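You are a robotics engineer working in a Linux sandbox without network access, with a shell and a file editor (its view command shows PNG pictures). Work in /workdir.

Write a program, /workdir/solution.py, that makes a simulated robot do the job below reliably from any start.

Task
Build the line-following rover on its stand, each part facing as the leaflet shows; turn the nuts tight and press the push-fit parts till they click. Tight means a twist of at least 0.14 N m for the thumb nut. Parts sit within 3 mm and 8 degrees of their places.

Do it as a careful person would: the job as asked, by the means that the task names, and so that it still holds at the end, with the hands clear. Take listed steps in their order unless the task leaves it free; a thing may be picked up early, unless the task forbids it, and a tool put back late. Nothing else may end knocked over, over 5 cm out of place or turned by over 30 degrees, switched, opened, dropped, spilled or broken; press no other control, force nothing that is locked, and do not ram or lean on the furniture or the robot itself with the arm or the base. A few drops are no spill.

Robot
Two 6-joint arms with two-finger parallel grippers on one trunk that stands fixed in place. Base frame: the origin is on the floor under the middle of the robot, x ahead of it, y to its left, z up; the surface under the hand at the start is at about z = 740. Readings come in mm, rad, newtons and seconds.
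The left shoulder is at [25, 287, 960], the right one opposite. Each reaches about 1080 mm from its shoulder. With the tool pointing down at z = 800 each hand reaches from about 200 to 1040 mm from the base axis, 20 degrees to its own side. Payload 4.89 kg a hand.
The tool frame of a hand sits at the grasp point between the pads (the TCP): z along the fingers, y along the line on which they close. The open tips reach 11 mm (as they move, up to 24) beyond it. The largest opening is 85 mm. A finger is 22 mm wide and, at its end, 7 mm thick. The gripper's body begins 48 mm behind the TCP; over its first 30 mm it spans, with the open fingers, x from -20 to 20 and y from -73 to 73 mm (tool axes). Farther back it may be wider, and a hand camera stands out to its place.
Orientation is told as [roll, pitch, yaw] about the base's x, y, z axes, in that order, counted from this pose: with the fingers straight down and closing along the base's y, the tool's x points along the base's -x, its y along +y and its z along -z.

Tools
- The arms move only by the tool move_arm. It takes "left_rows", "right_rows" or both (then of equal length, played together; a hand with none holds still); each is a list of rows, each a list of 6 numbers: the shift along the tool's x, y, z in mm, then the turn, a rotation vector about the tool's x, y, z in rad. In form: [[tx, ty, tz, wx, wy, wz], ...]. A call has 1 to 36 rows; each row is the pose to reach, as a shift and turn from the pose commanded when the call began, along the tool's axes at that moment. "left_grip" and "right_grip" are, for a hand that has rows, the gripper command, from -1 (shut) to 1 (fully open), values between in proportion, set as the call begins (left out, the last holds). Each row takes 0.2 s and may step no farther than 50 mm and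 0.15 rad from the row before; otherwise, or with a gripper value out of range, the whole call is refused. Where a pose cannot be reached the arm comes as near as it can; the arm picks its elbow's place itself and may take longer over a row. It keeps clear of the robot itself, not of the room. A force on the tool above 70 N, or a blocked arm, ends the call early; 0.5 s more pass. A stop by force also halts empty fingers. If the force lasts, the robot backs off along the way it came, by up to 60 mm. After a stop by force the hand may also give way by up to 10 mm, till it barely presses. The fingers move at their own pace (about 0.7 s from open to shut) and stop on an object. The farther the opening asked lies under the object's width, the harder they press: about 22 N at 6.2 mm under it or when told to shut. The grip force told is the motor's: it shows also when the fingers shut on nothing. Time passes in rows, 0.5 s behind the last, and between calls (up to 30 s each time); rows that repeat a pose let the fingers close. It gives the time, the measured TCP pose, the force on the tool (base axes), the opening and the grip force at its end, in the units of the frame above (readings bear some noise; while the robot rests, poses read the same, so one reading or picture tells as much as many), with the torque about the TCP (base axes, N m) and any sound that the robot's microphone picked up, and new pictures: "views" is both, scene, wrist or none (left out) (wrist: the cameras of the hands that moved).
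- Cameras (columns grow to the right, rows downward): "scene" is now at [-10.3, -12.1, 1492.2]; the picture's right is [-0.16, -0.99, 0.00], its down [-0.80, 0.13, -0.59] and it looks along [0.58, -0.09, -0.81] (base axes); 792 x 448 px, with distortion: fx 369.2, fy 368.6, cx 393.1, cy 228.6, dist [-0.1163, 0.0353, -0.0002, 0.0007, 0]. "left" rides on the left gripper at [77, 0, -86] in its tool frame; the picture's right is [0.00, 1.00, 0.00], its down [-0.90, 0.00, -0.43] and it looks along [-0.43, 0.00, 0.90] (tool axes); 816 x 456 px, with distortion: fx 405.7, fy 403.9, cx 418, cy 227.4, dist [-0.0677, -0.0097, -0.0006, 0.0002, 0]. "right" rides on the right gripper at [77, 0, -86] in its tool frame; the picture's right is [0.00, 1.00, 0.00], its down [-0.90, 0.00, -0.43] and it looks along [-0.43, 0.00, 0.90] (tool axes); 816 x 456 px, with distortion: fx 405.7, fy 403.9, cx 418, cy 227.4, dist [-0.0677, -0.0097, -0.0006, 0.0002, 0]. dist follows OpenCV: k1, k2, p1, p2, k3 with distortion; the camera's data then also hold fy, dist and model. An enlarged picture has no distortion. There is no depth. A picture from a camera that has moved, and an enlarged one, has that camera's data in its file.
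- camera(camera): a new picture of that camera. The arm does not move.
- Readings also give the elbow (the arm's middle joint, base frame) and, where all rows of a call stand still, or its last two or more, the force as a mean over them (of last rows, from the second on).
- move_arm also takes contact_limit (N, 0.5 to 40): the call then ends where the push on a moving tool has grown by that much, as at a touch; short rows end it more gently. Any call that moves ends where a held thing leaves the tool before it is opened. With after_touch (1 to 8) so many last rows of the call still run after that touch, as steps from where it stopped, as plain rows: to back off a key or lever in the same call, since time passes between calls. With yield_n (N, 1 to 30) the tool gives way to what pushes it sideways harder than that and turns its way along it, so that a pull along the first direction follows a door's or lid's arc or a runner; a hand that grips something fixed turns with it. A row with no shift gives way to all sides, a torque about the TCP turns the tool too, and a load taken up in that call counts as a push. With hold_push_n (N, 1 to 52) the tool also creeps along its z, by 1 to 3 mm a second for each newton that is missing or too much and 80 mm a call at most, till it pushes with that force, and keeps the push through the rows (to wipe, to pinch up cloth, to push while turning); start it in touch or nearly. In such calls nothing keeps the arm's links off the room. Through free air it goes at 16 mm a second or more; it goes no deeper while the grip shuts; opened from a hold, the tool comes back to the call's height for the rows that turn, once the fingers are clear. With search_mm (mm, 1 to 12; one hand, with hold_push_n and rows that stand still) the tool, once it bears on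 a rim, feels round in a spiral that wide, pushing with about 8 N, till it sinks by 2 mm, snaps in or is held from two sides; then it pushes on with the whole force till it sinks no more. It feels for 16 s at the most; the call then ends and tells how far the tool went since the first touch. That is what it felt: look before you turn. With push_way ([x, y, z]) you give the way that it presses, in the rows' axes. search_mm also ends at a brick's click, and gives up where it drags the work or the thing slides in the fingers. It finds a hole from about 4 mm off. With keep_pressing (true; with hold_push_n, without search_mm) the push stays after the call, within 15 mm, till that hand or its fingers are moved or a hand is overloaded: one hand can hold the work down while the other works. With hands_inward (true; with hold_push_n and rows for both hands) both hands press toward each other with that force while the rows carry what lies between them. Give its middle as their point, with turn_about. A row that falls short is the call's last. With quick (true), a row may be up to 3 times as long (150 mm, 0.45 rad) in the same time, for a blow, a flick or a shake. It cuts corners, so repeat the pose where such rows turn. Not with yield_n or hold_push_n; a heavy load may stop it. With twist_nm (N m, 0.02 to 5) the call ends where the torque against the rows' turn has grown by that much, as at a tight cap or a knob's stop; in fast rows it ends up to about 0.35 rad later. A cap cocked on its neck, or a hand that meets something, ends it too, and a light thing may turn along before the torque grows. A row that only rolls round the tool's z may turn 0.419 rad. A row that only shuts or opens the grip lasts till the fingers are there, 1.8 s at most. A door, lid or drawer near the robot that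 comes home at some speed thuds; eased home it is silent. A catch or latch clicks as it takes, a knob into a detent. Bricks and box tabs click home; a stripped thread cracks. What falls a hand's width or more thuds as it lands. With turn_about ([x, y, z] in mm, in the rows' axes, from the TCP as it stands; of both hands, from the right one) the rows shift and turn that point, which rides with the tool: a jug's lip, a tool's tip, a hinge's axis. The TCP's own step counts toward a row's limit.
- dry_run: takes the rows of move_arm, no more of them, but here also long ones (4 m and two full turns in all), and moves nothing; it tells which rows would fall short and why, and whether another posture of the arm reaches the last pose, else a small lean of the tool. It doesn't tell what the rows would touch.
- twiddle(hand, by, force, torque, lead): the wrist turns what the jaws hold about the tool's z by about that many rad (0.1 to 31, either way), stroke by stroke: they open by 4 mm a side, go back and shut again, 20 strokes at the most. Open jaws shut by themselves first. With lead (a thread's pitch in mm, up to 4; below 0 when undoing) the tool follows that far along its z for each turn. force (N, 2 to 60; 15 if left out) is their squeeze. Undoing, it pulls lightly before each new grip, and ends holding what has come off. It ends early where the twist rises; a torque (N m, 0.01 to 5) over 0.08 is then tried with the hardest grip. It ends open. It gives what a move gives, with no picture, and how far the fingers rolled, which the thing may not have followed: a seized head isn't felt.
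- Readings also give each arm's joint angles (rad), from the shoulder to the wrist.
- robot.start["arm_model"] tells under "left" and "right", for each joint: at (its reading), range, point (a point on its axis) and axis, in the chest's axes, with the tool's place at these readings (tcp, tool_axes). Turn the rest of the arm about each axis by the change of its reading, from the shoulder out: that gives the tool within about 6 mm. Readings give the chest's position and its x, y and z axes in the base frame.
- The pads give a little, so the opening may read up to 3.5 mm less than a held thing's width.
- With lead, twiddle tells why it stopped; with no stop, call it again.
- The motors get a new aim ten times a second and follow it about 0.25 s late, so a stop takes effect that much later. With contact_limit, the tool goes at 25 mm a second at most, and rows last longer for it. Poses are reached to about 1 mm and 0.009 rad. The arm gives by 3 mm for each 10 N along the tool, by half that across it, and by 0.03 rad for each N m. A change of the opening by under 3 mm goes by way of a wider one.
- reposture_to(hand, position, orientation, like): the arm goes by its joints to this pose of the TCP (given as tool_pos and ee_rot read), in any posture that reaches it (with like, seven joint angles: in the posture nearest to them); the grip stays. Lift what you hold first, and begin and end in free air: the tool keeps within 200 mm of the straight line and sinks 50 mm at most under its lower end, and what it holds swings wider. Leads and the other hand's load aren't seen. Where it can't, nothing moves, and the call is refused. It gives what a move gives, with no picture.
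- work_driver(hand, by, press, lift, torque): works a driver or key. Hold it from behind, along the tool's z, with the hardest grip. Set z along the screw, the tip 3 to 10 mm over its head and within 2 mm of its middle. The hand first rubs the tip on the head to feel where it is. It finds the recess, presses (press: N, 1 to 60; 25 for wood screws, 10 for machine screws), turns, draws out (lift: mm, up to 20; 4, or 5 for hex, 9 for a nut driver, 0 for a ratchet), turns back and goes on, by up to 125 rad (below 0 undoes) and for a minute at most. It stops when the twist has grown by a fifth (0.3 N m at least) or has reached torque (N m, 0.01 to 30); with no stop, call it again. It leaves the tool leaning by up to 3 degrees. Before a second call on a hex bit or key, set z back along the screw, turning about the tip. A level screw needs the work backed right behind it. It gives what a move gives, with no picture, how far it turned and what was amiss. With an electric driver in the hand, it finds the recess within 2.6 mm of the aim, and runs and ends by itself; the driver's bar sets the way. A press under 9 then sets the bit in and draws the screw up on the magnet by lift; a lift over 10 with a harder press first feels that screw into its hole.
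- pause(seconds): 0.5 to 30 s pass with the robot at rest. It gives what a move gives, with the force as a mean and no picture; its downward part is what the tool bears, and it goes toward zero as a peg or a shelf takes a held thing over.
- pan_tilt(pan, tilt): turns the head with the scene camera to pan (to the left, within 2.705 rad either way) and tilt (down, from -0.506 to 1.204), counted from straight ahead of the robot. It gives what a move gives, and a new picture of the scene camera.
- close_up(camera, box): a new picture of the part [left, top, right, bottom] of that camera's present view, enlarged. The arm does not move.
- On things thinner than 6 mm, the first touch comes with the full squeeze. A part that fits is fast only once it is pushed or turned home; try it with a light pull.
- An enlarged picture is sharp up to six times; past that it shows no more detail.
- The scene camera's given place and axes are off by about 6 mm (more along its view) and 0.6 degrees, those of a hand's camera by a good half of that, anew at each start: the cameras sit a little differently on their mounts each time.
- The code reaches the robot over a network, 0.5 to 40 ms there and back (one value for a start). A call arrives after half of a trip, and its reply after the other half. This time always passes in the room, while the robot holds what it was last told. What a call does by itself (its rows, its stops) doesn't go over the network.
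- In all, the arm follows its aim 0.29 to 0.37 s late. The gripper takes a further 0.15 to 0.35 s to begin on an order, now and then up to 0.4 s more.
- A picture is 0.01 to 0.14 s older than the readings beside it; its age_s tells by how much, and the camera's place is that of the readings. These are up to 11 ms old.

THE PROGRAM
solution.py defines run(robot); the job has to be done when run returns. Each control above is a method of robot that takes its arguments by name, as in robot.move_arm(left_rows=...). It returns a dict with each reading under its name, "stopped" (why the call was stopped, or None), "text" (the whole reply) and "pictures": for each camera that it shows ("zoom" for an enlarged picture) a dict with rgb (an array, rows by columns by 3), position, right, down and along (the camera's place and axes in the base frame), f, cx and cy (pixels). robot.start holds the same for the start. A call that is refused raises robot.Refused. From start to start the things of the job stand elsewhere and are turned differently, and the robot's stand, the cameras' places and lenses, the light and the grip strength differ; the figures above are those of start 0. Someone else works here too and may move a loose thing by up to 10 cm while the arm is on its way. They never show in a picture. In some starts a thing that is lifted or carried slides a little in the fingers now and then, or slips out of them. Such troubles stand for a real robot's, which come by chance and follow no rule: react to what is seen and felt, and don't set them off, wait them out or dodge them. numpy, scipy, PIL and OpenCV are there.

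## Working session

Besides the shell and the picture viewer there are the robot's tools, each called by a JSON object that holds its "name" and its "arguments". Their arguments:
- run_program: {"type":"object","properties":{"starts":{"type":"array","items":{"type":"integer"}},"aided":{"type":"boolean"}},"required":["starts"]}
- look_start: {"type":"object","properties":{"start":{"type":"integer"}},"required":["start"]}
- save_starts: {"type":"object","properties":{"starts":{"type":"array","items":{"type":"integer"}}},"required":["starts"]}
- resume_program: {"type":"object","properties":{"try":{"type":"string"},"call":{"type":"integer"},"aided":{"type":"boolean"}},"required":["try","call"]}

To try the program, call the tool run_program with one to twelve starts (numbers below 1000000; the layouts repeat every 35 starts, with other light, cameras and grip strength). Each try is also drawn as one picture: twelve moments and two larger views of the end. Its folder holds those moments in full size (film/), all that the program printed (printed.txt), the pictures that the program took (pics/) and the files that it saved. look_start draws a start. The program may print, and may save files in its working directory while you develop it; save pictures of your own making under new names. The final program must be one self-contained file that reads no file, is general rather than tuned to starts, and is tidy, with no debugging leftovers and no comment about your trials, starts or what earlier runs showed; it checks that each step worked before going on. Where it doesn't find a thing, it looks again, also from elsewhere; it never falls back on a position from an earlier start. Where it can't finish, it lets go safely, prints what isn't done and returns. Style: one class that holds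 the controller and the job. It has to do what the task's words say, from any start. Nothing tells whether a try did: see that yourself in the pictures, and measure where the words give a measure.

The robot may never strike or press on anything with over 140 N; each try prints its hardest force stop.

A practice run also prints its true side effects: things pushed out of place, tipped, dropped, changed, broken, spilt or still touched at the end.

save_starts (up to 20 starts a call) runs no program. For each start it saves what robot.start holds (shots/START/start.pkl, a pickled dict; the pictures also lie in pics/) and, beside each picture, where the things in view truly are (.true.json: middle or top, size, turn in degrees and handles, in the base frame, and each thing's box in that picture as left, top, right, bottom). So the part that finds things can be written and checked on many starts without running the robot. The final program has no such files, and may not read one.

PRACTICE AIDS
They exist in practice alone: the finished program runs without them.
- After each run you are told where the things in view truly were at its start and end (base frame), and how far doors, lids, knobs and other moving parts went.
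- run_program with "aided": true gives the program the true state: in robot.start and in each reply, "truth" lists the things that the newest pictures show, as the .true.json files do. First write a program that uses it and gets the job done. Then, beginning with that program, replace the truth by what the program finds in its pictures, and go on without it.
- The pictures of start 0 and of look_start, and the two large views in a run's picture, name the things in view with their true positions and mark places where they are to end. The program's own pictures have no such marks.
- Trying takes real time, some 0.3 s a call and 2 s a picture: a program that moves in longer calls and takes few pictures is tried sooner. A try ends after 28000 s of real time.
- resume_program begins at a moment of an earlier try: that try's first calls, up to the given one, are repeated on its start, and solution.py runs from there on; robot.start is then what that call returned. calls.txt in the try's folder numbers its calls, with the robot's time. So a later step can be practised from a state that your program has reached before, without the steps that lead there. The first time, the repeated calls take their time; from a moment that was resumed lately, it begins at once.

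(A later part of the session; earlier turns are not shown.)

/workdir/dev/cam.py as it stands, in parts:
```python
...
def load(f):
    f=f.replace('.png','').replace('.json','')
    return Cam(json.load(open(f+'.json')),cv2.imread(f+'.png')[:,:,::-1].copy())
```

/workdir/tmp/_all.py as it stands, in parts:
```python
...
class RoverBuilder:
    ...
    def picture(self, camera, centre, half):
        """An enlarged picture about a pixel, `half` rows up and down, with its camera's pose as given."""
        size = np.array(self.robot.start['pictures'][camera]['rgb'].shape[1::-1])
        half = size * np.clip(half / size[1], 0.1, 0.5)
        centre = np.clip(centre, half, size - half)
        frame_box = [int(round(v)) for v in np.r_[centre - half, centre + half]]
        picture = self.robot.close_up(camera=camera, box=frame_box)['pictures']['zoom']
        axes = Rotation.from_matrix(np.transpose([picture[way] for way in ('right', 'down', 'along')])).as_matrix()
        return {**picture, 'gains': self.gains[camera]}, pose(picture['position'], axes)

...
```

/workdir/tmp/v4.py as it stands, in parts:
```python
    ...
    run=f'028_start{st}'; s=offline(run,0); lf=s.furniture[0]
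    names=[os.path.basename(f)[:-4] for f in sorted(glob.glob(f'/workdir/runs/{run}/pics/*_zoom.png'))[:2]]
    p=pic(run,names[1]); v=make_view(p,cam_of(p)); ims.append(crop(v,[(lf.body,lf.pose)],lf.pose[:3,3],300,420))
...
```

{"name": "run_program", "arguments": {"starts": [98,99,100,101,102,104,106,113,118,122]}}

```text
start 98: the program ran to its end; ended at 2279 s after 1001 calls; force stops 0; side effects: none; picture: runs/038_start98/film.png
truly, at the start (base frame, mm): long spacer middle [663.0, 110.0, 763.0], turned -56.0 degrees; long spacer middle [518.0, -9.0, 755.0], turned 180.0 degrees; long spacer middle [769.0, 283.0, 755.0], turned 136.0 degrees; long spacer middle [782.0, 226.0, 755.0], turned 56.0 degrees; top deck middle [895.0, 143.0, 760.0], turned -63.0 degrees; gear motor middle [527.0, 34.0, 751.0], turned 109.0 degrees; rover wheel middle [690.0, 145.0, 776.0], turned -173.0 degrees; line sensor middle [610.0, 302.0, 758.0], turned -76.0 degrees; gear motor middle [609.0, -216.0, 759.0], turned -37.0 degrees; rover wheel middle [673.0, -172.0, 776.0], turned -174.0 degrees; line sensor middle [751.0, -183.0, 750.0], turned 91.0 degrees; battery cell middle [860.0, 331.0, 749.0], turned -119.0 degrees; battery cell middle [477.0, -96.0, 749.0], turned 18.0 degrees; thumb nut middle [768.0, -335.0, 746.0], turned -144.0 degrees; thumb nut middle [532.0, -222.0, 754.0], turned -95.0 degrees; thumb nut middle [675.0, -115.0, 746.0], turned -108.0 degrees
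truly, at the end (base frame, mm): long spacer middle [633.0, 35.0, 787.0], turned -6.0 degrees; long spacer middle [631.0, -53.0, 787.0], turned 101.0 degrees; long spacer middle [707.0, -59.0, 787.0], turned 22.0 degrees; long spacer middle [709.0, 39.0, 787.0], turned 143.0 degrees; top deck middle [670.0, -10.0, 810.0], turned -91.0 degrees; gear motor middle [753.0, 32.0, 783.0], turned -91.0 degrees; rover wheel middle [766.0, 58.0, 783.0], turned 179.0 degrees; line sensor middle [602.0, -35.0, 782.0], turned -91.0 degrees; gear motor middle [752.0, -54.0, 783.0], turned -91.0 degrees; rover wheel middle [763.0, -81.0, 783.0], turned 174.0 degrees; line sensor middle [603.0, 17.0, 782.0], turned 90.0 degrees; battery cell middle [678.0, -27.0, 784.0], turned -91.0 degrees; battery cell middle [679.0, 7.0, 783.0], turned -91.0 degrees; thumb nut middle [708.0, -59.0, 812.0], turned 123.0 degrees; thumb nut middle [709.0, 39.0, 812.0], turned -149.0 degrees; thumb nut middle [633.0, 35.0, 812.0], turned -91.0 degrees
The rover is built.

start 99: the program ran to its end; ended at 982 s after 541 calls; force stops 0; side effects: rover eye left on the floor; rover spacer on the floor; picture: runs/038_start99/film.png
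truly, at the start (base frame, mm): long spacer middle [554.0, -7.0, 755.0], turned 23.0 degrees; long spacer middle [710.0, 199.0, 763.0], turned -137.0 degrees; long spacer middle [808.0, 199.0, 755.0], turned 106.0 degrees; long spacer middle [692.0, 379.0, 755.0], turned -155.0 degrees; top deck middle [916.0, 308.0, 748.0], turned 180.0 degrees; gear motor middle [569.0, 313.0, 758.0], turned 123.0 degrees; rover wheel middle [740.0, 145.0, 776.0], turned -176.0 degrees; line sensor middle [878.0, 35.0, 750.0], turned 145.0 degrees; gear motor middle [593.0, -216.0, 759.0], turned 18.0 degrees; rover wheel middle [740.0, -165.0, 776.0], turned -173.0 degrees; line sensor middle [750.0, -437.0, 750.0], turned -91.0 degrees; battery cell middle [813.0, 449.0, 749.0], turned -90.0 degrees; battery cell middle [912.0, 123.0, 749.0], turned 94.0 degrees; thumb nut middle [595.0, -73.0, 746.0], turned -11.0 degrees; thumb nut middle [825.0, -184.0, 746.0], turned -139.0 degrees; thumb nut middle [835.0, -332.0, 746.0], turned -170.0 degrees
truly, at the end (base frame, mm): long spacer middle [479.0, -803.0, 6.0], turned -6.0 degrees; long spacer middle [710.0, 199.0, 763.0], turned -137.0 degrees; long spacer middle [808.0, 199.0, 755.0], turned 106.0 degrees; long spacer middle [692.0, 379.0, 755.0], turned -155.0 degrees; top deck middle [916.0, 308.0, 748.0], turned 180.0 degrees; gear motor middle [801.0, 33.0, 783.0], turned -90.0 degrees; rover wheel middle [813.0, 60.0, 783.0], turned 180.0 degrees; line sensor middle [402.0, -65.0, 7.0], turned -141.0 degrees; gear motor middle [802.0, -53.0, 783.0], turned -90.0 degrees; rover wheel middle [814.0, -79.0, 783.0], turned 7.0 degrees; line sensor middle [652.0, 16.0, 782.0], turned -90.0 degrees; battery cell middle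 [728.0, -27.0, 783.0], turned 91.0 degrees; battery cell middle [728.0, 7.0, 784.0], turned -90.0 degrees; thumb nut middle [595.0, -73.0, 746.0], turned -11.0 degrees; thumb nut middle [825.0, -184.0, 746.0], turned -139.0 degrees; thumb nut middle [835.0, -332.0, 746.0], turned -170.0 degrees
Not done: line sensor, spacer, spacer, spacer, spacer, deck, thumb nut, thumb nut, thumb nut, thumb nut, controller, sonar, mast

start 100: the program ran to its end; ended at 2170 s after 923 calls; force stops 0; side effects: none; picture: runs/038_start100/film.png
truly, at the start (base frame, mm): long spacer middle [608.0, 279.0, 763.0], turned -67.0 degrees; long spacer middle [864.0, 397.0, 755.0], turned -12.0 degrees; long spacer middle [532.0, 126.0, 755.0], turned 118.0 degrees; long spacer middle [786.0, 385.0, 755.0], turned -73.0 degrees; top deck middle [878.0, 298.0, 760.0], turned -90.0 degrees; gear motor middle [504.0, 392.0, 756.0], turned 70.0 degrees; rover wheel middle [690.0, 245.0, 776.0], turned -176.0 degrees; line sensor middle [605.0, 243.0, 758.0], turned -78.0 degrees; gear motor middle [749.0, -344.0, 751.0], turned 178.0 degrees; rover wheel middle [690.0, -65.0, 776.0], turned -173.0 degrees; line sensor middle [588.0, 3.0, 750.0], turned 71.0 degrees; battery cell middle [516.0, 49.0, 749.0], turned 30.0 degrees; battery cell middle [857.0, 472.0, 749.0], turned 105.0 degrees; thumb nut middle [811.0, -17.0, 746.0], turned 103.0 degrees; thumb nut middle [800.0, -293.0, 746.0], turned -107.0 degrees; thumb nut middle [528.0, -36.0, 754.0], turned 10.0 degrees
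truly, at the end (base frame, mm): long spacer middle [631.0, 47.0, 787.0], turned -110.0 degrees; long spacer middle [707.0, 40.0, 787.0], turned -45.0 degrees; long spacer middle [633.0, 134.0, 787.0], turned -176.0 degrees; long spacer middle [709.0, 138.0, 787.0], turned -166.0 degrees; top deck middle [671.0, 90.0, 810.0], turned -92.0 degrees; gear motor middle [753.0, 131.0, 783.0], turned -91.0 degrees; rover wheel middle [766.0, 158.0, 783.0], turned 178.0 degrees; line sensor middle [602.0, 65.0, 782.0], turned -91.0 degrees; gear motor middle [752.0, 45.0, 783.0], turned -91.0 degrees; rover wheel middle [763.0, 19.0, 783.0], turned 178.0 degrees; line sensor middle [603.0, 117.0, 782.0], turned 89.0 degrees; battery cell middle [679.0, 107.0, 784.0], turned -91.0 degrees; battery cell middle [678.0, 73.0, 784.0], turned -91.0 degrees; thumb nut middle [632.0, 47.0, 812.0], turned 7.0 degrees; thumb nut middle [707.0, 40.0, 812.0], turned -162.0 degrees; thumb nut middle [633.0, 135.0, 812.0], turned -143.0 degrees
The rover is built.

start 101: the program ran to its end; ended at 2180 s after 859 calls; force stops 0; side effects: none; picture: runs/038_start101/film.png
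truly, at the start (base frame, mm): long spacer middle [508.0, 66.0, 755.0], turned -176.0 degrees; long spacer middle [667.0, 480.0, 755.0], turned 120.0 degrees; long spacer middle [497.0, 341.0, 755.0], turned -131.0 degrees; long spacer middle [781.0, 253.0, 755.0], turned -8.0 degrees; top deck middle [926.0, 349.0, 757.0], turned 99.0 degrees; gear motor middle [604.0, 213.0, 759.0], turned 77.0 degrees; rover wheel middle [690.0, 245.0, 776.0], turned -172.0 degrees; line sensor middle [524.0, 493.0, 750.0], turned 116.0 degrees; gear motor middle [794.0, -80.0, 751.0], turned -40.0 degrees; rover wheel middle [690.0, -65.0, 776.0], turned -175.0 degrees; line sensor middle [600.0, -84.0, 758.0], turned -46.0 degrees; battery cell middle [517.0, 156.0, 749.0], turned 179.0 degrees; battery cell middle [536.0, 396.0, 757.0], turned 103.0 degrees; thumb nut middle [549.0, -135.0, 754.0], turned -100.0 degrees; thumb nut middle [785.0, -203.0, 746.0], turned 42.0 degrees; thumb nut middle [613.0, -14.0, 746.0], turned 95.0 degrees
truly, at the end (base frame, mm): long spacer middle [633.0, 134.0, 787.0], turned -71.0 degrees; long spacer middle [707.0, 40.0, 787.0], turned 123.0 degrees; long spacer middle [709.0, 139.0, 787.0], turned 146.0 degrees; long spacer middle [632.0, 47.0, 787.0], turned -37.0 degrees; top deck middle [670.0, 91.0, 810.0], turned -91.0 degrees; gear motor middle [753.0, 132.0, 783.0], turned -91.0 degrees; rover wheel middle [765.0, 158.0, 783.0], turned 171.0 degrees; line sensor middle [602.0, 65.0, 782.0], turned 90.0 degrees; gear motor middle [751.0, 46.0, 783.0], turned -91.0 degrees; rover wheel middle [763.0, 19.0, 783.0], turned 179.0 degrees; line sensor middle [602.0, 117.0, 782.0], turned -91.0 degrees; battery cell middle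 [678.0, 107.0, 783.0], turned -91.0 degrees; battery cell middle [678.0, 73.0, 783.0], turned -91.0 degrees; thumb nut middle [631.0, 47.0, 812.0], turned -178.0 degrees; thumb nut middle [709.0, 139.0, 812.0], turned 111.0 degrees; thumb nut middle [633.0, 135.0, 812.0], turned -103.0 degrees
The rover is built.

start 102: the program ran to its end; ended at 2408 s after 1014 calls; force stops 0; side effects: none; picture: runs/038_start102/film.png
truly, at the start (base frame, mm): long spacer middle [641.0, 126.0, 763.0], turned -168.0 degrees; long spacer middle [606.0, 75.0, 755.0], turned 59.0 degrees; long spacer middle [528.0, 245.0, 763.0], turned 159.0 degrees; long spacer middle [731.0, 350.0, 763.0], turned 115.0 degrees; top deck middle [886.0, 254.0, 758.0], turned 158.0 degrees; gear motor middle [554.0, 167.0, 759.0], turned 11.0 degrees; rover wheel middle [690.0, 145.0, 776.0], turned -176.0 degrees; line sensor middle [744.0, 223.0, 758.0], turned -105.0 degrees; gear motor middle [629.0, -145.0, 759.0], turned 5.0 degrees; rover wheel middle [701.0, -157.0, 776.0], turned -174.0 degrees; line sensor middle [779.0, -131.0, 750.0], turned -99.0 degrees; battery cell middle [525.0, 14.0, 749.0], turned -21.0 degrees; battery cell middle [558.0, 393.0, 753.0], turned 15.0 degrees; thumb nut middle [750.0, -249.0, 754.0], turned 89.0 degrees; thumb nut middle [739.0, -440.0, 746.0], turned -80.0 degrees; thumb nut middle [864.0, -373.0, 746.0], turned -23.0 degrees
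truly, at the end (base frame, mm): long spacer middle [632.0, -54.0, 787.0], turned 173.0 degrees; long spacer middle [633.0, 34.0, 787.0], turned -159.0 degrees; long spacer middle [709.0, 39.0, 787.0], turned -145.0 degrees; long spacer middle [708.0, -60.0, 787.0], turned 123.0 degrees; top deck middle [670.0, -10.0, 810.0], turned -91.0 degrees; gear motor middle [753.0, 31.0, 783.0], turned -91.0 degrees; rover wheel middle [765.0, 58.0, 783.0], turned 179.0 degrees; line sensor middle [602.0, -35.0, 782.0], turned 89.0 degrees; gear motor middle [752.0, -55.0, 783.0], turned -91.0 degrees; rover wheel middle [763.0, -81.0, 783.0], turned 0.0 degrees; line sensor middle [603.0, 17.0, 782.0], turned 89.0 degrees; battery cell middle [679.0, 7.0, 783.0], turned -92.0 degrees; battery cell middle [678.0, -27.0, 784.0], turned -91.0 degrees; thumb nut middle [633.0, 35.0, 812.0], turned 135.0 degrees; thumb nut middle [707.0, -60.0, 812.0], turned 149.0 degrees; thumb nut middle [709.0, 38.0, 812.0], turned -49.0 degrees
The rover is built.

start 104: the program ran to its end; ended at 2532 s after 1088 calls; force stops 0; side effects: none; picture: runs/038_start104/film.png
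truly, at the start (base frame, mm): long spacer middle [614.0, 295.0, 763.0], turned -142.0 degrees; long spacer middle [412.0, 56.0, 755.0], turned 166.0 degrees; long spacer middle [730.0, 348.0, 755.0], turned 116.0 degrees; long spacer middle [537.0, 213.0, 763.0], turned -91.0 degrees; top deck middle [763.0, 247.0, 754.0], turned 166.0 degrees; gear motor middle [421.0, 333.0, 759.0], turned -62.0 degrees; rover wheel middle [580.0, 138.0, 776.0], turned -176.0 degrees; line sensor middle [664.0, 214.0, 750.0], turned -76.0 degrees; gear motor middle [506.0, -108.0, 757.0], turned -139.0 degrees; rover wheel middle [590.0, -165.0, 776.0], turned -175.0 degrees; line sensor middle [402.0, -256.0, 750.0], turned -140.0 degrees; battery cell middle [436.0, 133.0, 757.0], turned 24.0 degrees; battery cell middle [607.0, 449.0, 749.0], turned -103.0 degrees; thumb nut middle [441.0, -282.0, 754.0], turned -4.0 degrees; thumb nut middle [433.0, -471.0, 746.0], turned 97.0 degrees; thumb nut middle [605.0, -266.0, 754.0], turned 167.0 degrees
truly, at the end (base frame, mm): long spacer middle [608.0, 39.0, 787.0], turned -144.0 degrees; long spacer middle [607.0, -59.0, 787.0], turned 41.0 degrees; long spacer middle [532.0, -53.0, 787.0], turned -159.0 degrees; top deck middle [570.0, -10.0, 810.0], turned -91.0 degrees; gear motor middle [653.0, 33.0, 783.0], turned -90.0 degrees; rover wheel middle [665.0, 59.0, 783.0], turned 178.0 degrees; line sensor middle [503.0, 17.0, 782.0], turned -91.0 degrees; gear motor middle [652.0, -53.0, 783.0], turned -91.0 degrees; rover wheel middle [664.0, -80.0, 783.0], turned 0.0 degrees; line sensor middle [502.0, -35.0, 782.0], turned -90.0 degrees; battery cell middle [578.0, -27.0, 784.0], turned 90.0 degrees; thumb nut middle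 [532.0, -53.0, 812.0], turned 93.0 degrees; thumb nut middle [608.0, -59.0, 812.0], turned 105.0 degrees; thumb nut middle [533.0, 35.0, 812.0], turned -126.0 degrees; thumb nut middle [609.0, 39.0, 812.0], turned 11.0 degrees; control module middle [590.0, -10.0, 816.0], turned -91.0 degrees
The rover is built.

start 106: the program ran to its end; ended at 2323 s after 1016 calls; force stops 0; side effects: none; picture: runs/038_start106/film.png
truly, at the start (base frame, mm): long spacer middle [809.0, 314.0, 755.0], turned 93.0 degrees; long spacer middle [644.0, 191.0, 763.0], turned -118.0 degrees; long spacer middle [777.0, 108.0, 755.0], turned -159.0 degrees; long spacer middle [497.0, 353.0, 755.0], turned 89.0 degrees; top deck middle [933.0, 189.0, 757.0], turned 129.0 degrees; gear motor middle [857.0, 328.0, 751.0], turned 39.0 degrees; rover wheel middle [690.0, 145.0, 776.0], turned -177.0 degrees; line sensor middle [730.0, 364.0, 758.0], turned -85.0 degrees; gear motor middle [795.0, -133.0, 751.0], turned -37.0 degrees; rover wheel middle [690.0, -165.0, 776.0], turned -174.0 degrees; line sensor middle [789.0, -190.0, 750.0], turned -10.0 degrees; battery cell middle [666.0, 335.0, 757.0], turned 156.0 degrees; battery cell middle [529.0, 300.0, 757.0], turned 103.0 degrees; thumb nut middle [502.0, -300.0, 746.0], turned 64.0 degrees; thumb nut middle [543.0, -246.0, 754.0], turned -30.0 degrees; thumb nut middle [654.0, -442.0, 746.0], turned 54.0 degrees
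truly, at the end (base frame, mm): long spacer middle [708.0, 40.0, 787.0], turned 155.0 degrees; long spacer middle [632.0, 35.0, 787.0], turned 41.0 degrees; long spacer middle [632.0, -53.0, 787.0], turned -171.0 degrees; long spacer middle [708.0, -58.0, 787.0], turned 25.0 degrees; top deck middle [670.0, -10.0, 810.0], turned -90.0 degrees; gear motor middle [752.0, 33.0, 783.0], turned -91.0 degrees; rover wheel middle [764.0, 60.0, 783.0], turned 179.0 degrees; line sensor middle [602.0, -35.0, 782.0], turned -90.0 degrees; gear motor middle [752.0, -53.0, 783.0], turned -90.0 degrees; rover wheel middle [764.0, -79.0, 783.0], turned 0.0 degrees; line sensor middle [602.0, 17.0, 782.0], turned -91.0 degrees; battery cell middle [678.0, 8.0, 784.0], turned -90.0 degrees; battery cell middle [678.0, -26.0, 784.0], turned -90.0 degrees; thumb nut middle [632.0, -53.0, 812.0], turned -63.0 degrees; thumb nut middle [632.0, 35.0, 812.0], turned -179.0 degrees; thumb nut middle [708.0, 39.0, 812.0], turned -167.0 degrees
The rover is built.

start 113: the program ran to its end; ended at 2224 s after 959 calls; force stops 0; side effects: none; picture: runs/038_start113/film.png
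truly, at the start (base frame, mm): long spacer middle [692.0, -121.0, 755.0], turned -25.0 degrees; long spacer middle [886.0, 220.0, 755.0], turned -98.0 degrees; long spacer middle [654.0, 164.0, 755.0], turned -30.0 degrees; long spacer middle [878.0, 185.0, 755.0], turned -19.0 degrees; top deck middle [787.0, 152.0, 760.0], turned 178.0 degrees; gear motor middle [425.0, 292.0, 759.0], turned 32.0 degrees; rover wheel middle [582.0, 142.0, 776.0], turned -174.0 degrees; line sensor middle [510.0, 340.0, 758.0], turned -133.0 degrees; gear motor middle [560.0, -318.0, 759.0], turned -45.0 degrees; rover wheel middle [566.0, -160.0, 776.0], turned -177.0 degrees; line sensor middle [520.0, -223.0, 758.0], turned -24.0 degrees; battery cell middle [642.0, 310.0, 754.0], turned -106.0 degrees; battery cell middle [440.0, 76.0, 754.0], turned -155.0 degrees; thumb nut middle [435.0, -60.0, 746.0], turned -152.0 degrees; thumb nut middle [643.0, -107.0, 746.0], turned -24.0 degrees; thumb nut middle [751.0, -171.0, 746.0], turned -153.0 degrees
truly, at the end (base frame, mm): long spacer middle [531.0, -54.0, 787.0], turned -71.0 degrees; long spacer middle [607.0, -60.0, 787.0], turned -159.0 degrees; long spacer middle [533.0, 34.0, 787.0], turned 68.0 degrees; long spacer middle [608.0, 38.0, 787.0], turned 89.0 degrees; top deck middle [570.0, -9.0, 810.0], turned -91.0 degrees; gear motor middle [653.0, 32.0, 783.0], turned -90.0 degrees; rover wheel middle [665.0, 58.0, 783.0], turned 0.0 degrees; line sensor middle [502.0, -35.0, 782.0], turned -91.0 degrees; gear motor middle [652.0, -54.0, 783.0], turned -91.0 degrees; rover wheel middle [663.0, -81.0, 783.0], turned 179.0 degrees; line sensor middle [502.0, 17.0, 782.0], turned 90.0 degrees; battery cell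 middle [578.0, -27.0, 784.0], turned -91.0 degrees; battery cell middle [578.0, 7.0, 783.0], turned -91.0 degrees; thumb nut middle [533.0, 34.0, 812.0], turned -97.0 degrees; thumb nut middle [532.0, -54.0, 812.0], turned -137.0 degrees; thumb nut middle [609.0, 38.0, 812.0], turned -171.0 degrees
The rover is built.

start 118: the program ran to its end; ended at 2287 s after 957 calls; force stops 0; side effects: none; picture: runs/038_start118/film.png
truly, at the start (base frame, mm): long spacer middle [933.0, 318.0, 755.0], turned -79.0 degrees; long spacer middle [751.0, 343.0, 763.0], turned -96.0 degrees; long spacer middle [529.0, 218.0, 755.0], turned -108.0 degrees; long spacer middle [809.0, 222.0, 746.0], turned 86.0 degrees; top deck middle [876.0, 198.0, 760.0], turned -90.0 degrees; gear motor middle [578.0, 0.0, 751.0], turned 48.0 degrees; rover wheel middle [738.0, 160.0, 776.0], turned -175.0 degrees; line sensor middle [810.0, 285.0, 747.0], turned -77.0 degrees; gear motor middle [575.0, -313.0, 755.0], turned 85.0 degrees; rover wheel middle [758.0, -173.0, 776.0], turned -177.0 degrees; line sensor middle [867.0, -335.0, 750.0], turned -20.0 degrees; battery cell middle [981.0, 195.0, 749.0], turned 36.0 degrees; battery cell middle [638.0, 193.0, 757.0], turned -148.0 degrees; thumb nut middle [859.0, -247.0, 746.0], turned -53.0 degrees; thumb nut middle [815.0, -264.0, 754.0], turned -116.0 degrees; thumb nut middle [864.0, -186.0, 746.0], turned 92.0 degrees
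truly, at the end (base frame, mm): long spacer middle [757.0, -59.0, 787.0], turned 155.0 degrees; long spacer middle [758.0, 39.0, 787.0], turned 136.0 degrees; long spacer middle [682.0, -54.0, 787.0], turned 174.0 degrees; long spacer middle [682.0, 34.0, 787.0], turned 64.0 degrees; top deck middle [720.0, -10.0, 810.0], turned -90.0 degrees; gear motor middle [802.0, 32.0, 783.0], turned -91.0 degrees; rover wheel middle [814.0, 59.0, 783.0], turned 179.0 degrees; line sensor middle [652.0, 16.0, 782.0], turned 90.0 degrees; gear motor middle [801.0, -54.0, 783.0], turned -90.0 degrees; rover wheel middle [813.0, -80.0, 783.0], turned 0.0 degrees; line sensor middle [652.0, -36.0, 782.0], turned -91.0 degrees; battery cell middle [728.0, -27.0, 783.0], turned -90.0 degrees; battery cell middle [728.0, 7.0, 783.0], turned -91.0 degrees; thumb nut middle [758.0, 39.0, 812.0], turned -50.0 degrees; thumb nut middle [757.0, -59.0, 812.0], turned 92.0 degrees; thumb nut middle [681.0, -54.0, 812.0], turned -61.0 degrees
The rover is built.

start 122: the program ran to its end; ended at 2435 s after 1017 calls; force stops 0; side effects: none; picture: runs/038_start122/film.png
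truly, at the start (base frame, mm): long spacer middle [749.0, 246.0, 755.0], turned -61.0 degrees; long spacer middle [654.0, 215.0, 755.0], turned 55.0 degrees; long spacer middle [819.0, 226.0, 755.0], turned -20.0 degrees; long spacer middle [810.0, 397.0, 763.0], turned -1.0 degrees; top deck middle [969.0, 395.0, 760.0], turned -61.0 degrees; gear motor middle [654.0, 331.0, 759.0], turned 78.0 degrees; rover wheel middle [792.0, 301.0, 776.0], turned -173.0 degrees; line sensor middle [600.0, 202.0, 750.0], turned -111.0 degrees; gear motor middle [792.0, -166.0, 759.0], turned -95.0 degrees; rover wheel middle [790.0, -15.0, 776.0], turned -175.0 degrees; line sensor middle [806.0, -123.0, 758.0], turned 76.0 degrees; battery cell middle [623.0, 140.0, 749.0], turned 37.0 degrees; battery cell middle [729.0, 478.0, 757.0], turned 141.0 degrees; thumb nut middle [603.0, -58.0, 746.0], turned -136.0 degrees; thumb nut middle [892.0, -64.0, 746.0], turned 134.0 degrees; thumb nut middle [647.0, 50.0, 746.0], turned 38.0 degrees
truly, at the end (base frame, mm): long spacer middle [733.0, 184.0, 787.0], turned 72.0 degrees; long spacer middle [732.0, 96.0, 787.0], turned -151.0 degrees; long spacer middle [809.0, 188.0, 787.0], turned 32.0 degrees; long spacer middle [807.0, 90.0, 787.0], turned -66.0 degrees; top deck middle [770.0, 139.0, 810.0], turned -91.0 degrees; gear motor middle [853.0, 182.0, 783.0], turned -91.0 degrees; rover wheel middle [865.0, 208.0, 783.0], turned 2.0 degrees; line sensor middle [703.0, 167.0, 782.0], turned -91.0 degrees; gear motor middle [852.0, 96.0, 783.0], turned -91.0 degrees; rover wheel middle [863.0, 69.0, 783.0], turned 178.0 degrees; line sensor middle [702.0, 115.0, 782.0], turned 90.0 degrees; battery cell middle [778.0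, 157.0, 784.0], turned -91.0 degrees; battery cell middle [778.0, 123.0, 783.0], turned -91.0 degrees; thumb nut middle [808.0, 90.0, 812.0], turned 124.0 degrees; thumb nut middle [809.0, 188.0, 812.0], turned 160.0 degrees; thumb nut middle [733.0, 184.0, 812.0], turned 52.0 degrees
The rover is built.
```

```bash
cd /workdir && ls runs/038_start99 runs/038_start99/film && ls runs/038_start99/pics | wc -l && head -5 runs/038_start99/calls.txt | cut -c1-400; cat tmp/r11.py
```

```text
runs/038_start99:
calls.txt
film
film.png
pics
printed.txt
solution.py

runs/038_start99/film:
00_0s.png
01_29s.png
02_58s.png
03_101s.png
04_183s.png
05_253s.png
06_313s.png
07_433s.png
08_602s.png
09_788s.png
10_877s.png
11_982s.png
350
1 3.3 s move_arm
2 6.0 s move_arm
3 7.0 s pan_tilt
4 7.1 s close_up
5 8.6 s pan_tilt
import cv2,glob,pickle,sys,numpy as np
rows=[]
for d in sorted(glob.glob(f'/workdir/runs/{sys.argv[1]}_*')):
    L=pickle.load(open(d+'/log.pkl','rb'))['log']; ims=[]
    for name in ('controller','sonar','mast'):
        e=[e for e in L for n in e.get('notes',[]) if n[0]=='seated' and n[1]==name][-1]
        im=cv2.imdecode(e['pic']['rgb'],1)[:,:,::-1]; ims.append(cv2.resize(im[:,130:686],(190,156),interpolation=cv2.INTER_AREA))
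    f=cv2.imread(sorted(glob.glob(d+'/film/*'))[-1]); ims.append(cv2.resize(f[150:330,160:430],(234,156),interpolation=cv2.INTER_AREA))
    r=np.hstack(ims).copy(); cv2.putText(r,d.split('start')[-1],(3,16),0,0.6,(0,255,255),2); rows.append(r)
rows+=[rows[0]*0]*(len(rows)%2)
cv2.imwrite('/workdir/tmp/m.png',np.vstack([np.hstack(rows[i:i+2]) for i in range(0,len(rows),2)]))
```

View /workdir/runs/038_start99/film.png

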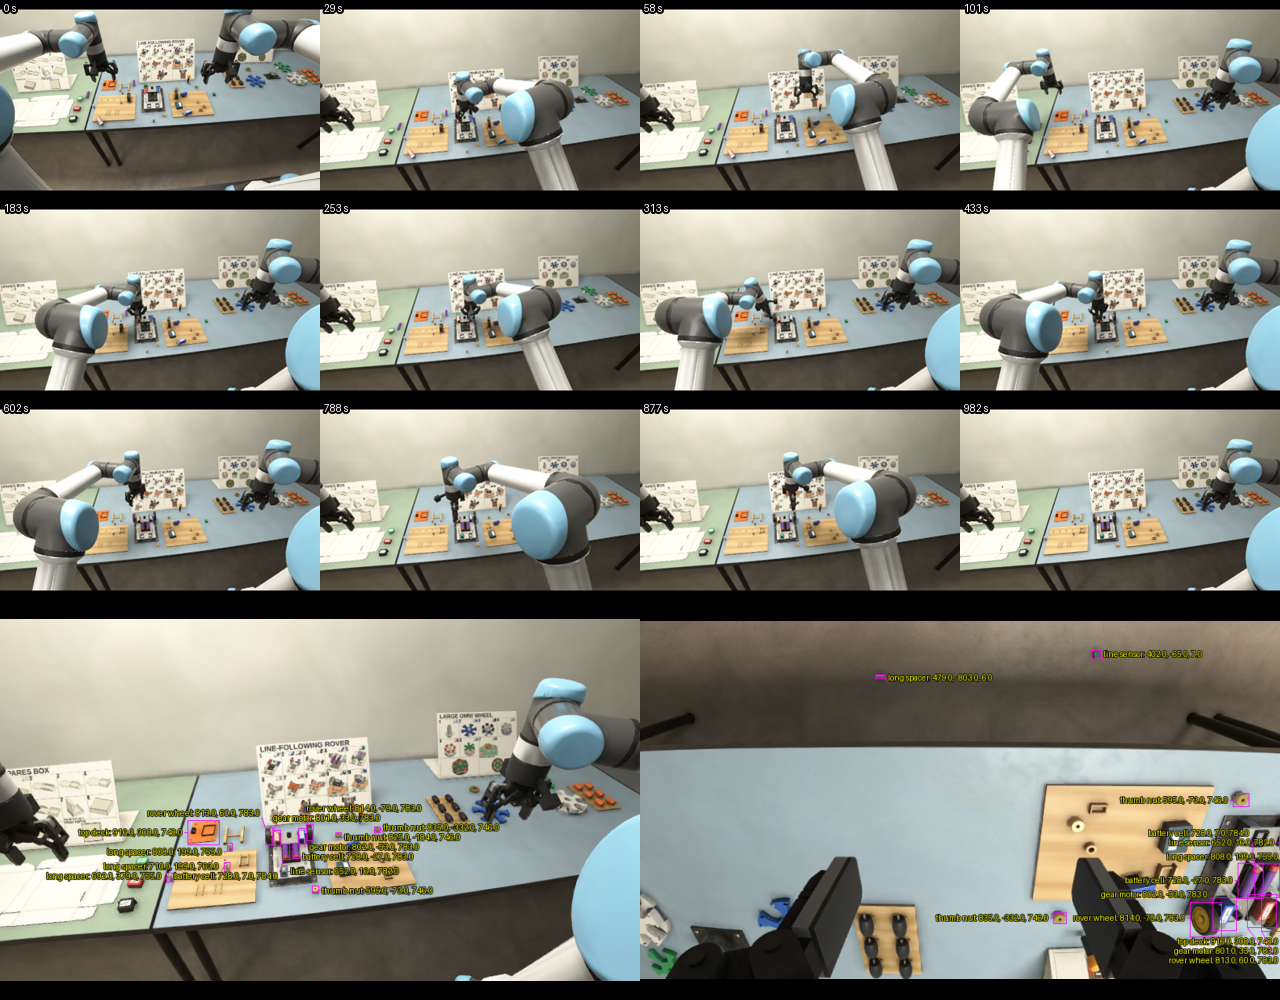

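```bash
cd /workdir && ls runs/038_start98/pics | tail -30 | tr '\n' ' '; echo; tail -5 runs/038_start98/calls.txt; cut -d' ' -f4- runs/038_start*/calls.txt | sort | uniq -c | sort -rn | head -20; python -c "
import cv2,glob
print(cv2.imread(sorted(glob.glob('runs/038_start98/film/*'))[-1]).shape)
"; sed -n 395,470p runs/038_start99/calls.txt | tr '\n' ';'; ls runs/038_start99/pics | grep png | tail -70 | tr '\n' ' '
```

```text
872_zoom.json 872_zoom.png 874_zoom.json 874_zoom.png 877_zoom.json 877_zoom.png 879_zoom.json 879_zoom.png 887_zoom.json 887_zoom.png 931_zoom.json 931_zoom.png 933_zoom.json 933_zoom.png 936_zoom.json 936_zoom.png 938_zoom.json 938_zoom.png 945_zoom.json 945_zoom.png 980_zoom.json 980_zoom.png 982_zoom.json 982_zoom.png 985_zoom.json 985_zoom.png 988_zoom.json 988_zoom.png 996_zoom.json 996_zoom.png 
997 2271.1 s move_arm
998 2272.5 s move_arm
999 2274.0 s move_arm
1000 2274.0 s close_up
1001 2279.1 s move_arm
   7275 move_arm
   1972 close_up
    108 twiddle
     20 pan_tilt
(400, 640, 3)
395 711.3 s move_arm;396 711.3 s close_up;397 713.7 s move_arm;398 713.7 s close_up;399 716.4 s move_arm;400 716.5 s close_up;401 718.8 s move_arm;402 718.8 s close_up;403 721.6 s move_arm;404 721.6 s close_up;405 725.1 s move_arm;406 725.2 s close_up;407 729.5 s move_arm;408 729.5 s close_up;409 732.3 s move_arm;410 732.3 s close_up;411 741.5 s move_arm;412 741.5 s close_up;413 746.7 s move_arm;414 747.5 s move_arm;415 747.5 s close_up;416 751.9 s move_arm;417 751.9 s close_up;418 753.8 s move_arm;419 755.9 s move_arm;420 757.0 s move_arm;421 758.2 s move_arm;422 760.1 s move_arm;423 765.3 s move_arm;424 767.6 s move_arm;425 767.6 s close_up;426 769.0 s move_arm;427 770.1 s move_arm;428 771.1 s move_arm;429 772.2 s move_arm;430 773.3 s move_arm;431 775.6 s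 move_arm;432 776.8 s move_arm;433 778.1 s move_arm;434 779.5 s move_arm;435 781.2 s move_arm;436 781.2 s close_up;437 784.0 s move_arm;438 784.0 s close_up;439 788.0 s move_arm;440 788.0 s close_up;441 793.2 s move_arm;442 797.5 s move_arm;443 797.5 s close_up;444 802.7 s move_arm;445 805.1 s move_arm;446 810.1 s move_arm;447 810.1 s close_up;448 812.8 s move_arm;449 812.9 s close_up;450 815.0 s move_arm;451 815.0 s close_up;452 817.8 s move_arm;453 817.8 s close_up;454 820.0 s move_arm;455 820.0 s close_up;456 822.7 s move_arm;457 822.8 s close_up;458 825.1 s move_arm;459 825.1 s close_up;460 827.9 s move_arm;461 827.9 s close_up;462 831.3 s move_arm;463 831.3 s close_up;464 835.6 s move_arm;465 835.7 s close_up;466 838.6 s move_arm;467 838.6 s close_up;468 843.8 s move_arm;469 846.7 s move_arm;470 851.6 s move_arm;418_zoom.png 420_zoom.png 422_zoom.png 424_zoom.png 426_zoom.png 428_zoom.png 430_zoom.png 434_zoom.png 436_zoom.png 439_zoom.png 441_zoom.png 443_zoom.png 445_zoom.png 447_zoom.png 449_zoom.png 451_zoom.png 453_zoom.png 455_zoom.png 457_zoom.png 461_zoom.png 463_zoom.png 471_zoom.png 482_zoom.png 484_zoom.png 487_zoom.png 490_zoom.png 494_zoom.png 496_zoom.png 498_zoom.png 500_zoom.png 502_zoom.png 504_zoom.png 506_zoom.png 508_zoom.png 511_zoom.png 513_zoom.png 515_zoom.png 519_zoom.png 521_zoom.png 523_zoom.png 525_zoom.png 527_zoom.png 529_zoom.png 531_zoom.png 533_zoom.png 535_zoom.png 538_zoom.png 540_zoom.png 544_zoom.png 546_zoom.png 548_zoom.png 550_zoom.png 552_zoom.png 554_zoom.png 556_zoom.png 558_zoom.png 560_zoom.png 563_zoom.png 565_zoom.png 569_zoom.png 571_zoom.png 573_zoom.png 575_zoom.png 577_zoom.png 579_zoom.png 581_zoom.png 583_zoom.png 585_zoom.png 587_zoom.png 589_zoom.png 
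```

```bash
cd /workdir && cat > tmp/r12.py <<'E'
import cv2,glob,sys,numpy as np
ims=[]
for d in sorted(glob.glob(f'/workdir/runs/{sys.argv[1]}_*')):
    if d.endswith('start99'): continue
    f=cv2.imread(sorted(glob.glob(d+'/film/*'))[-1])
    r=cv2.resize(f[150:330,160:430],(540,360),interpolation=cv2.INTER_CUBIC); cv2.putText(r,d.split('start')[-1],(3,16),0,0.6,(0,0,255),2); ims.append(r)
ims+=[ims[0]*0]*(-len(ims)%3)
cv2.imwrite('/workdir/tmp/m.png',np.vstack([np.hstack(ims[i:i+3]) for i in range(0,len(ims),3)]))
E
python tmp/r12.py 038
```

```text
(no output)
```

View /workdir/tmp/m.png

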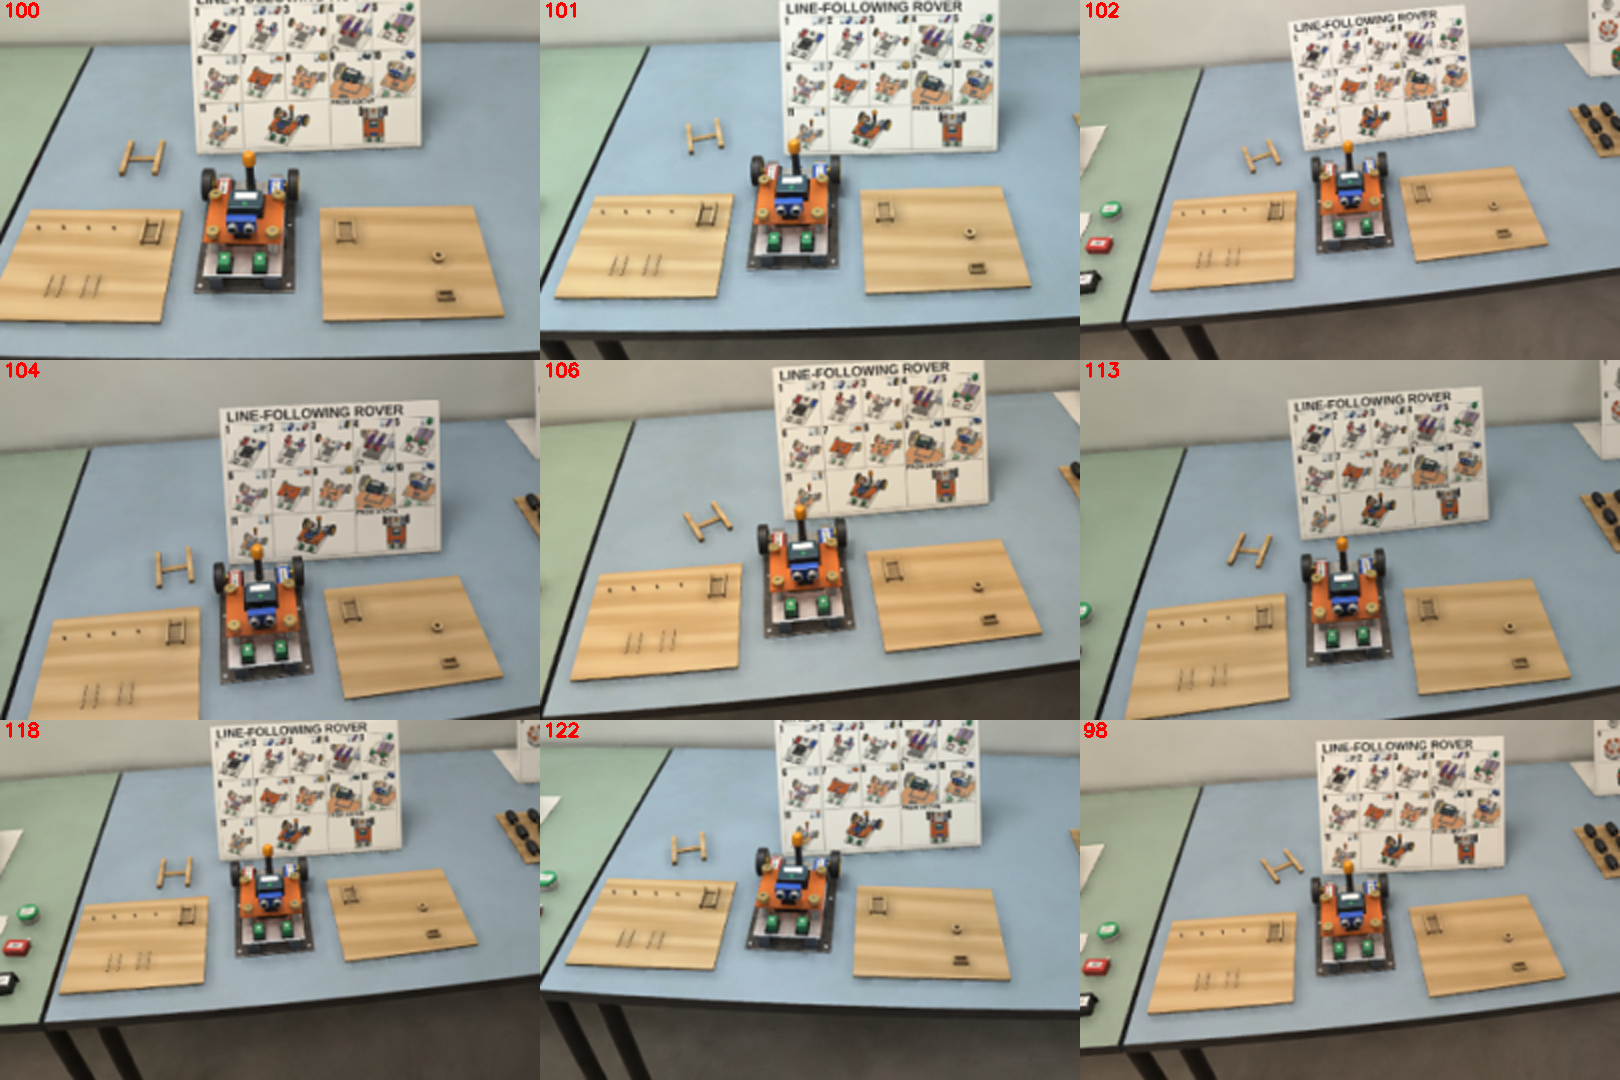

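```bash
cd /workdir && cat runs/038_start99/pics/471_zoom.json; echo; cat > tmp/r13.py <<'E'
import cv2,glob,json,sys,numpy as np
d='/workdir/runs/038_start99'
calls=[l.split() for l in open(d+'/calls.txt') if 'close_up' in l]
z=sorted(glob.glob(d+'/pics/*_zoom.png'),key=lambda p:int(p.split('/')[-1].split('_')[0]))
print(len(calls),len(z))
lo,hi=int(sys.argv[1]),int(sys.argv[2]); ims=[]
for c,p in zip(calls,z):
    if lo<=int(c[0])<=hi:
        j=json.load(open(p[:-3]+'json')); im=cv2.imread(p)
        print(c[0],c[1],p.split('/')[-1],np.round(j['position']),np.round(j['along'],2) if 'along' in j else '',im.shape)
        r=cv2.resize(im,(400,224),interpolation=cv2.INTER_AREA); cv2.putText(r,c[0]+' '+c[1],(3,16),0,0.6,(0,0,255),2); ims.append(r)
ims+=[ims[0]*0]*(-len(ims)%4)
cv2.imwrite('/workdir/tmp/m2.png',np.vstack([np.hstack(ims[i:i+4]) for i in range(0,len(ims),4)]))
E
python tmp/r13.py 335 400
```

```text
{"position": [576.5, 15.3, 909.6], "right": [-0.0048, 1.0, 0.0018], "down": [0.9025, 0.0036, 0.4308], "along": [0.4308, 0.0037, -0.9025], "f": 647.5, "cx": 409.0, "cy": 99.3, "age_s": 0.037}
170 170
336 599.2 377_zoom.png [ 735.  119. 1042.] [-0.   -0.43 -0.9 ] (453, 816, 3)
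338 602.2 380_zoom.png [ 826.   82. 1044.] [-0.3 -0.3 -0.9] (453, 816, 3)
342 615.2 384_zoom.png [ 864. -361. 1031.] [ 0.43  0.   -0.9 ] (453, 816, 3)
344 617.9 386_zoom.png [ 784. -147.  977.] [ 0.68  0.   -0.73] (453, 816, 3)
346 620.1 388_zoom.png [ 738. -148. 1030.] [ 0.43 -0.01 -0.9 ] (453, 816, 3)
348 622.9 390_zoom.png [ 740. -356. 1029.] [ 0.43  0.   -0.9 ] (453, 816, 3)
350 625.1 392_zoom.png [ 721. -361. 1062.] [ 0.1   0.01 -1.  ] (453, 816, 3)
352 627.9 394_zoom.png [ 720. -150. 1060.] [ 0.09 -0.   -1.  ] (453, 816, 3)
354 630.2 396_zoom.png [ 597. -149. 1059.] [ 0.09 -0.   -1.  ] (453, 816, 3)
356 633.0 398_zoom.png [ 595. -360. 1063.] [ 0.1  0.  -1. ] (453, 816, 3)
358 636.4 401_zoom.png [534.  -9. 992.] [ 0.68  0.   -0.74] (453, 816, 3)
360 640.8 403_zoom.png [ 735. -139. 1042.] [-0.    0.43 -0.9 ] (453, 816, 3)
362 643.8 405_zoom.png [ 827. -100. 1044.] [-0.31  0.3  -0.9 ] (453, 816, 3)
366 661.8 409_zoom.png [781. 342. 974.] [ 0.68  0.   -0.74] (453, 816, 3)
368 664.6 411_zoom.png [781. 131. 974.] [ 0.68 -0.   -0.74] (453, 816, 3)
370 667.0 413_zoom.png [660. 131. 975.] [ 0.68 -0.   -0.74] (453, 816, 3)
372 669.7 415_zoom.png [659. 341. 975.] [ 0.68 -0.   -0.74] (453, 816, 3)
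374 672.1 418_zoom.png [532. 341. 971.] [ 0.68 -0.   -0.74] (453, 816, 3)
376 674.9 420_zoom.png [532. 130. 977.] [ 0.68  0.   -0.73] (453, 816, 3)
378 677.2 422_zoom.png [409. 129. 974.] [ 0.68  0.01 -0.74] (453, 816, 3)
380 680.0 424_zoom.png [408. 339. 972.] [ 0.68 -0.   -0.74] (453, 816, 3)
382 683.5 426_zoom.png [532.  -8. 994.] [ 0.68  0.   -0.73] (453, 816, 3)
384 687.9 428_zoom.png [ 736.  118. 1042.] [-0.   -0.43 -0.9 ] (453, 816, 3)
386 690.9 430_zoom.png [ 826.   81. 1043.] [-0.31 -0.3  -0.9 ] (453, 816, 3)
390 703.4 434_zoom.png [ 785. -359.  976.] [ 0.68  0.   -0.74] (453, 816, 3)
392 706.2 436_zoom.png [ 785. -148.  977.] [ 0.68  0.   -0.74] (453, 816, 3)
394 708.5 439_zoom.png [ 660. -148.  975.] [ 0.68  0.   -0.74] (453, 816, 3)
396 711.3 441_zoom.png [ 660. -359.  978.] [ 0.68 -0.   -0.74] (453, 816, 3)
398 713.7 443_zoom.png [ 535. -358.  978.] [ 0.68  0.   -0.74] (453, 816, 3)
400 716.5 445_zoom.png [ 533. -151.  977.] [ 0.68 -0.   -0.74] (453, 816, 3)
```

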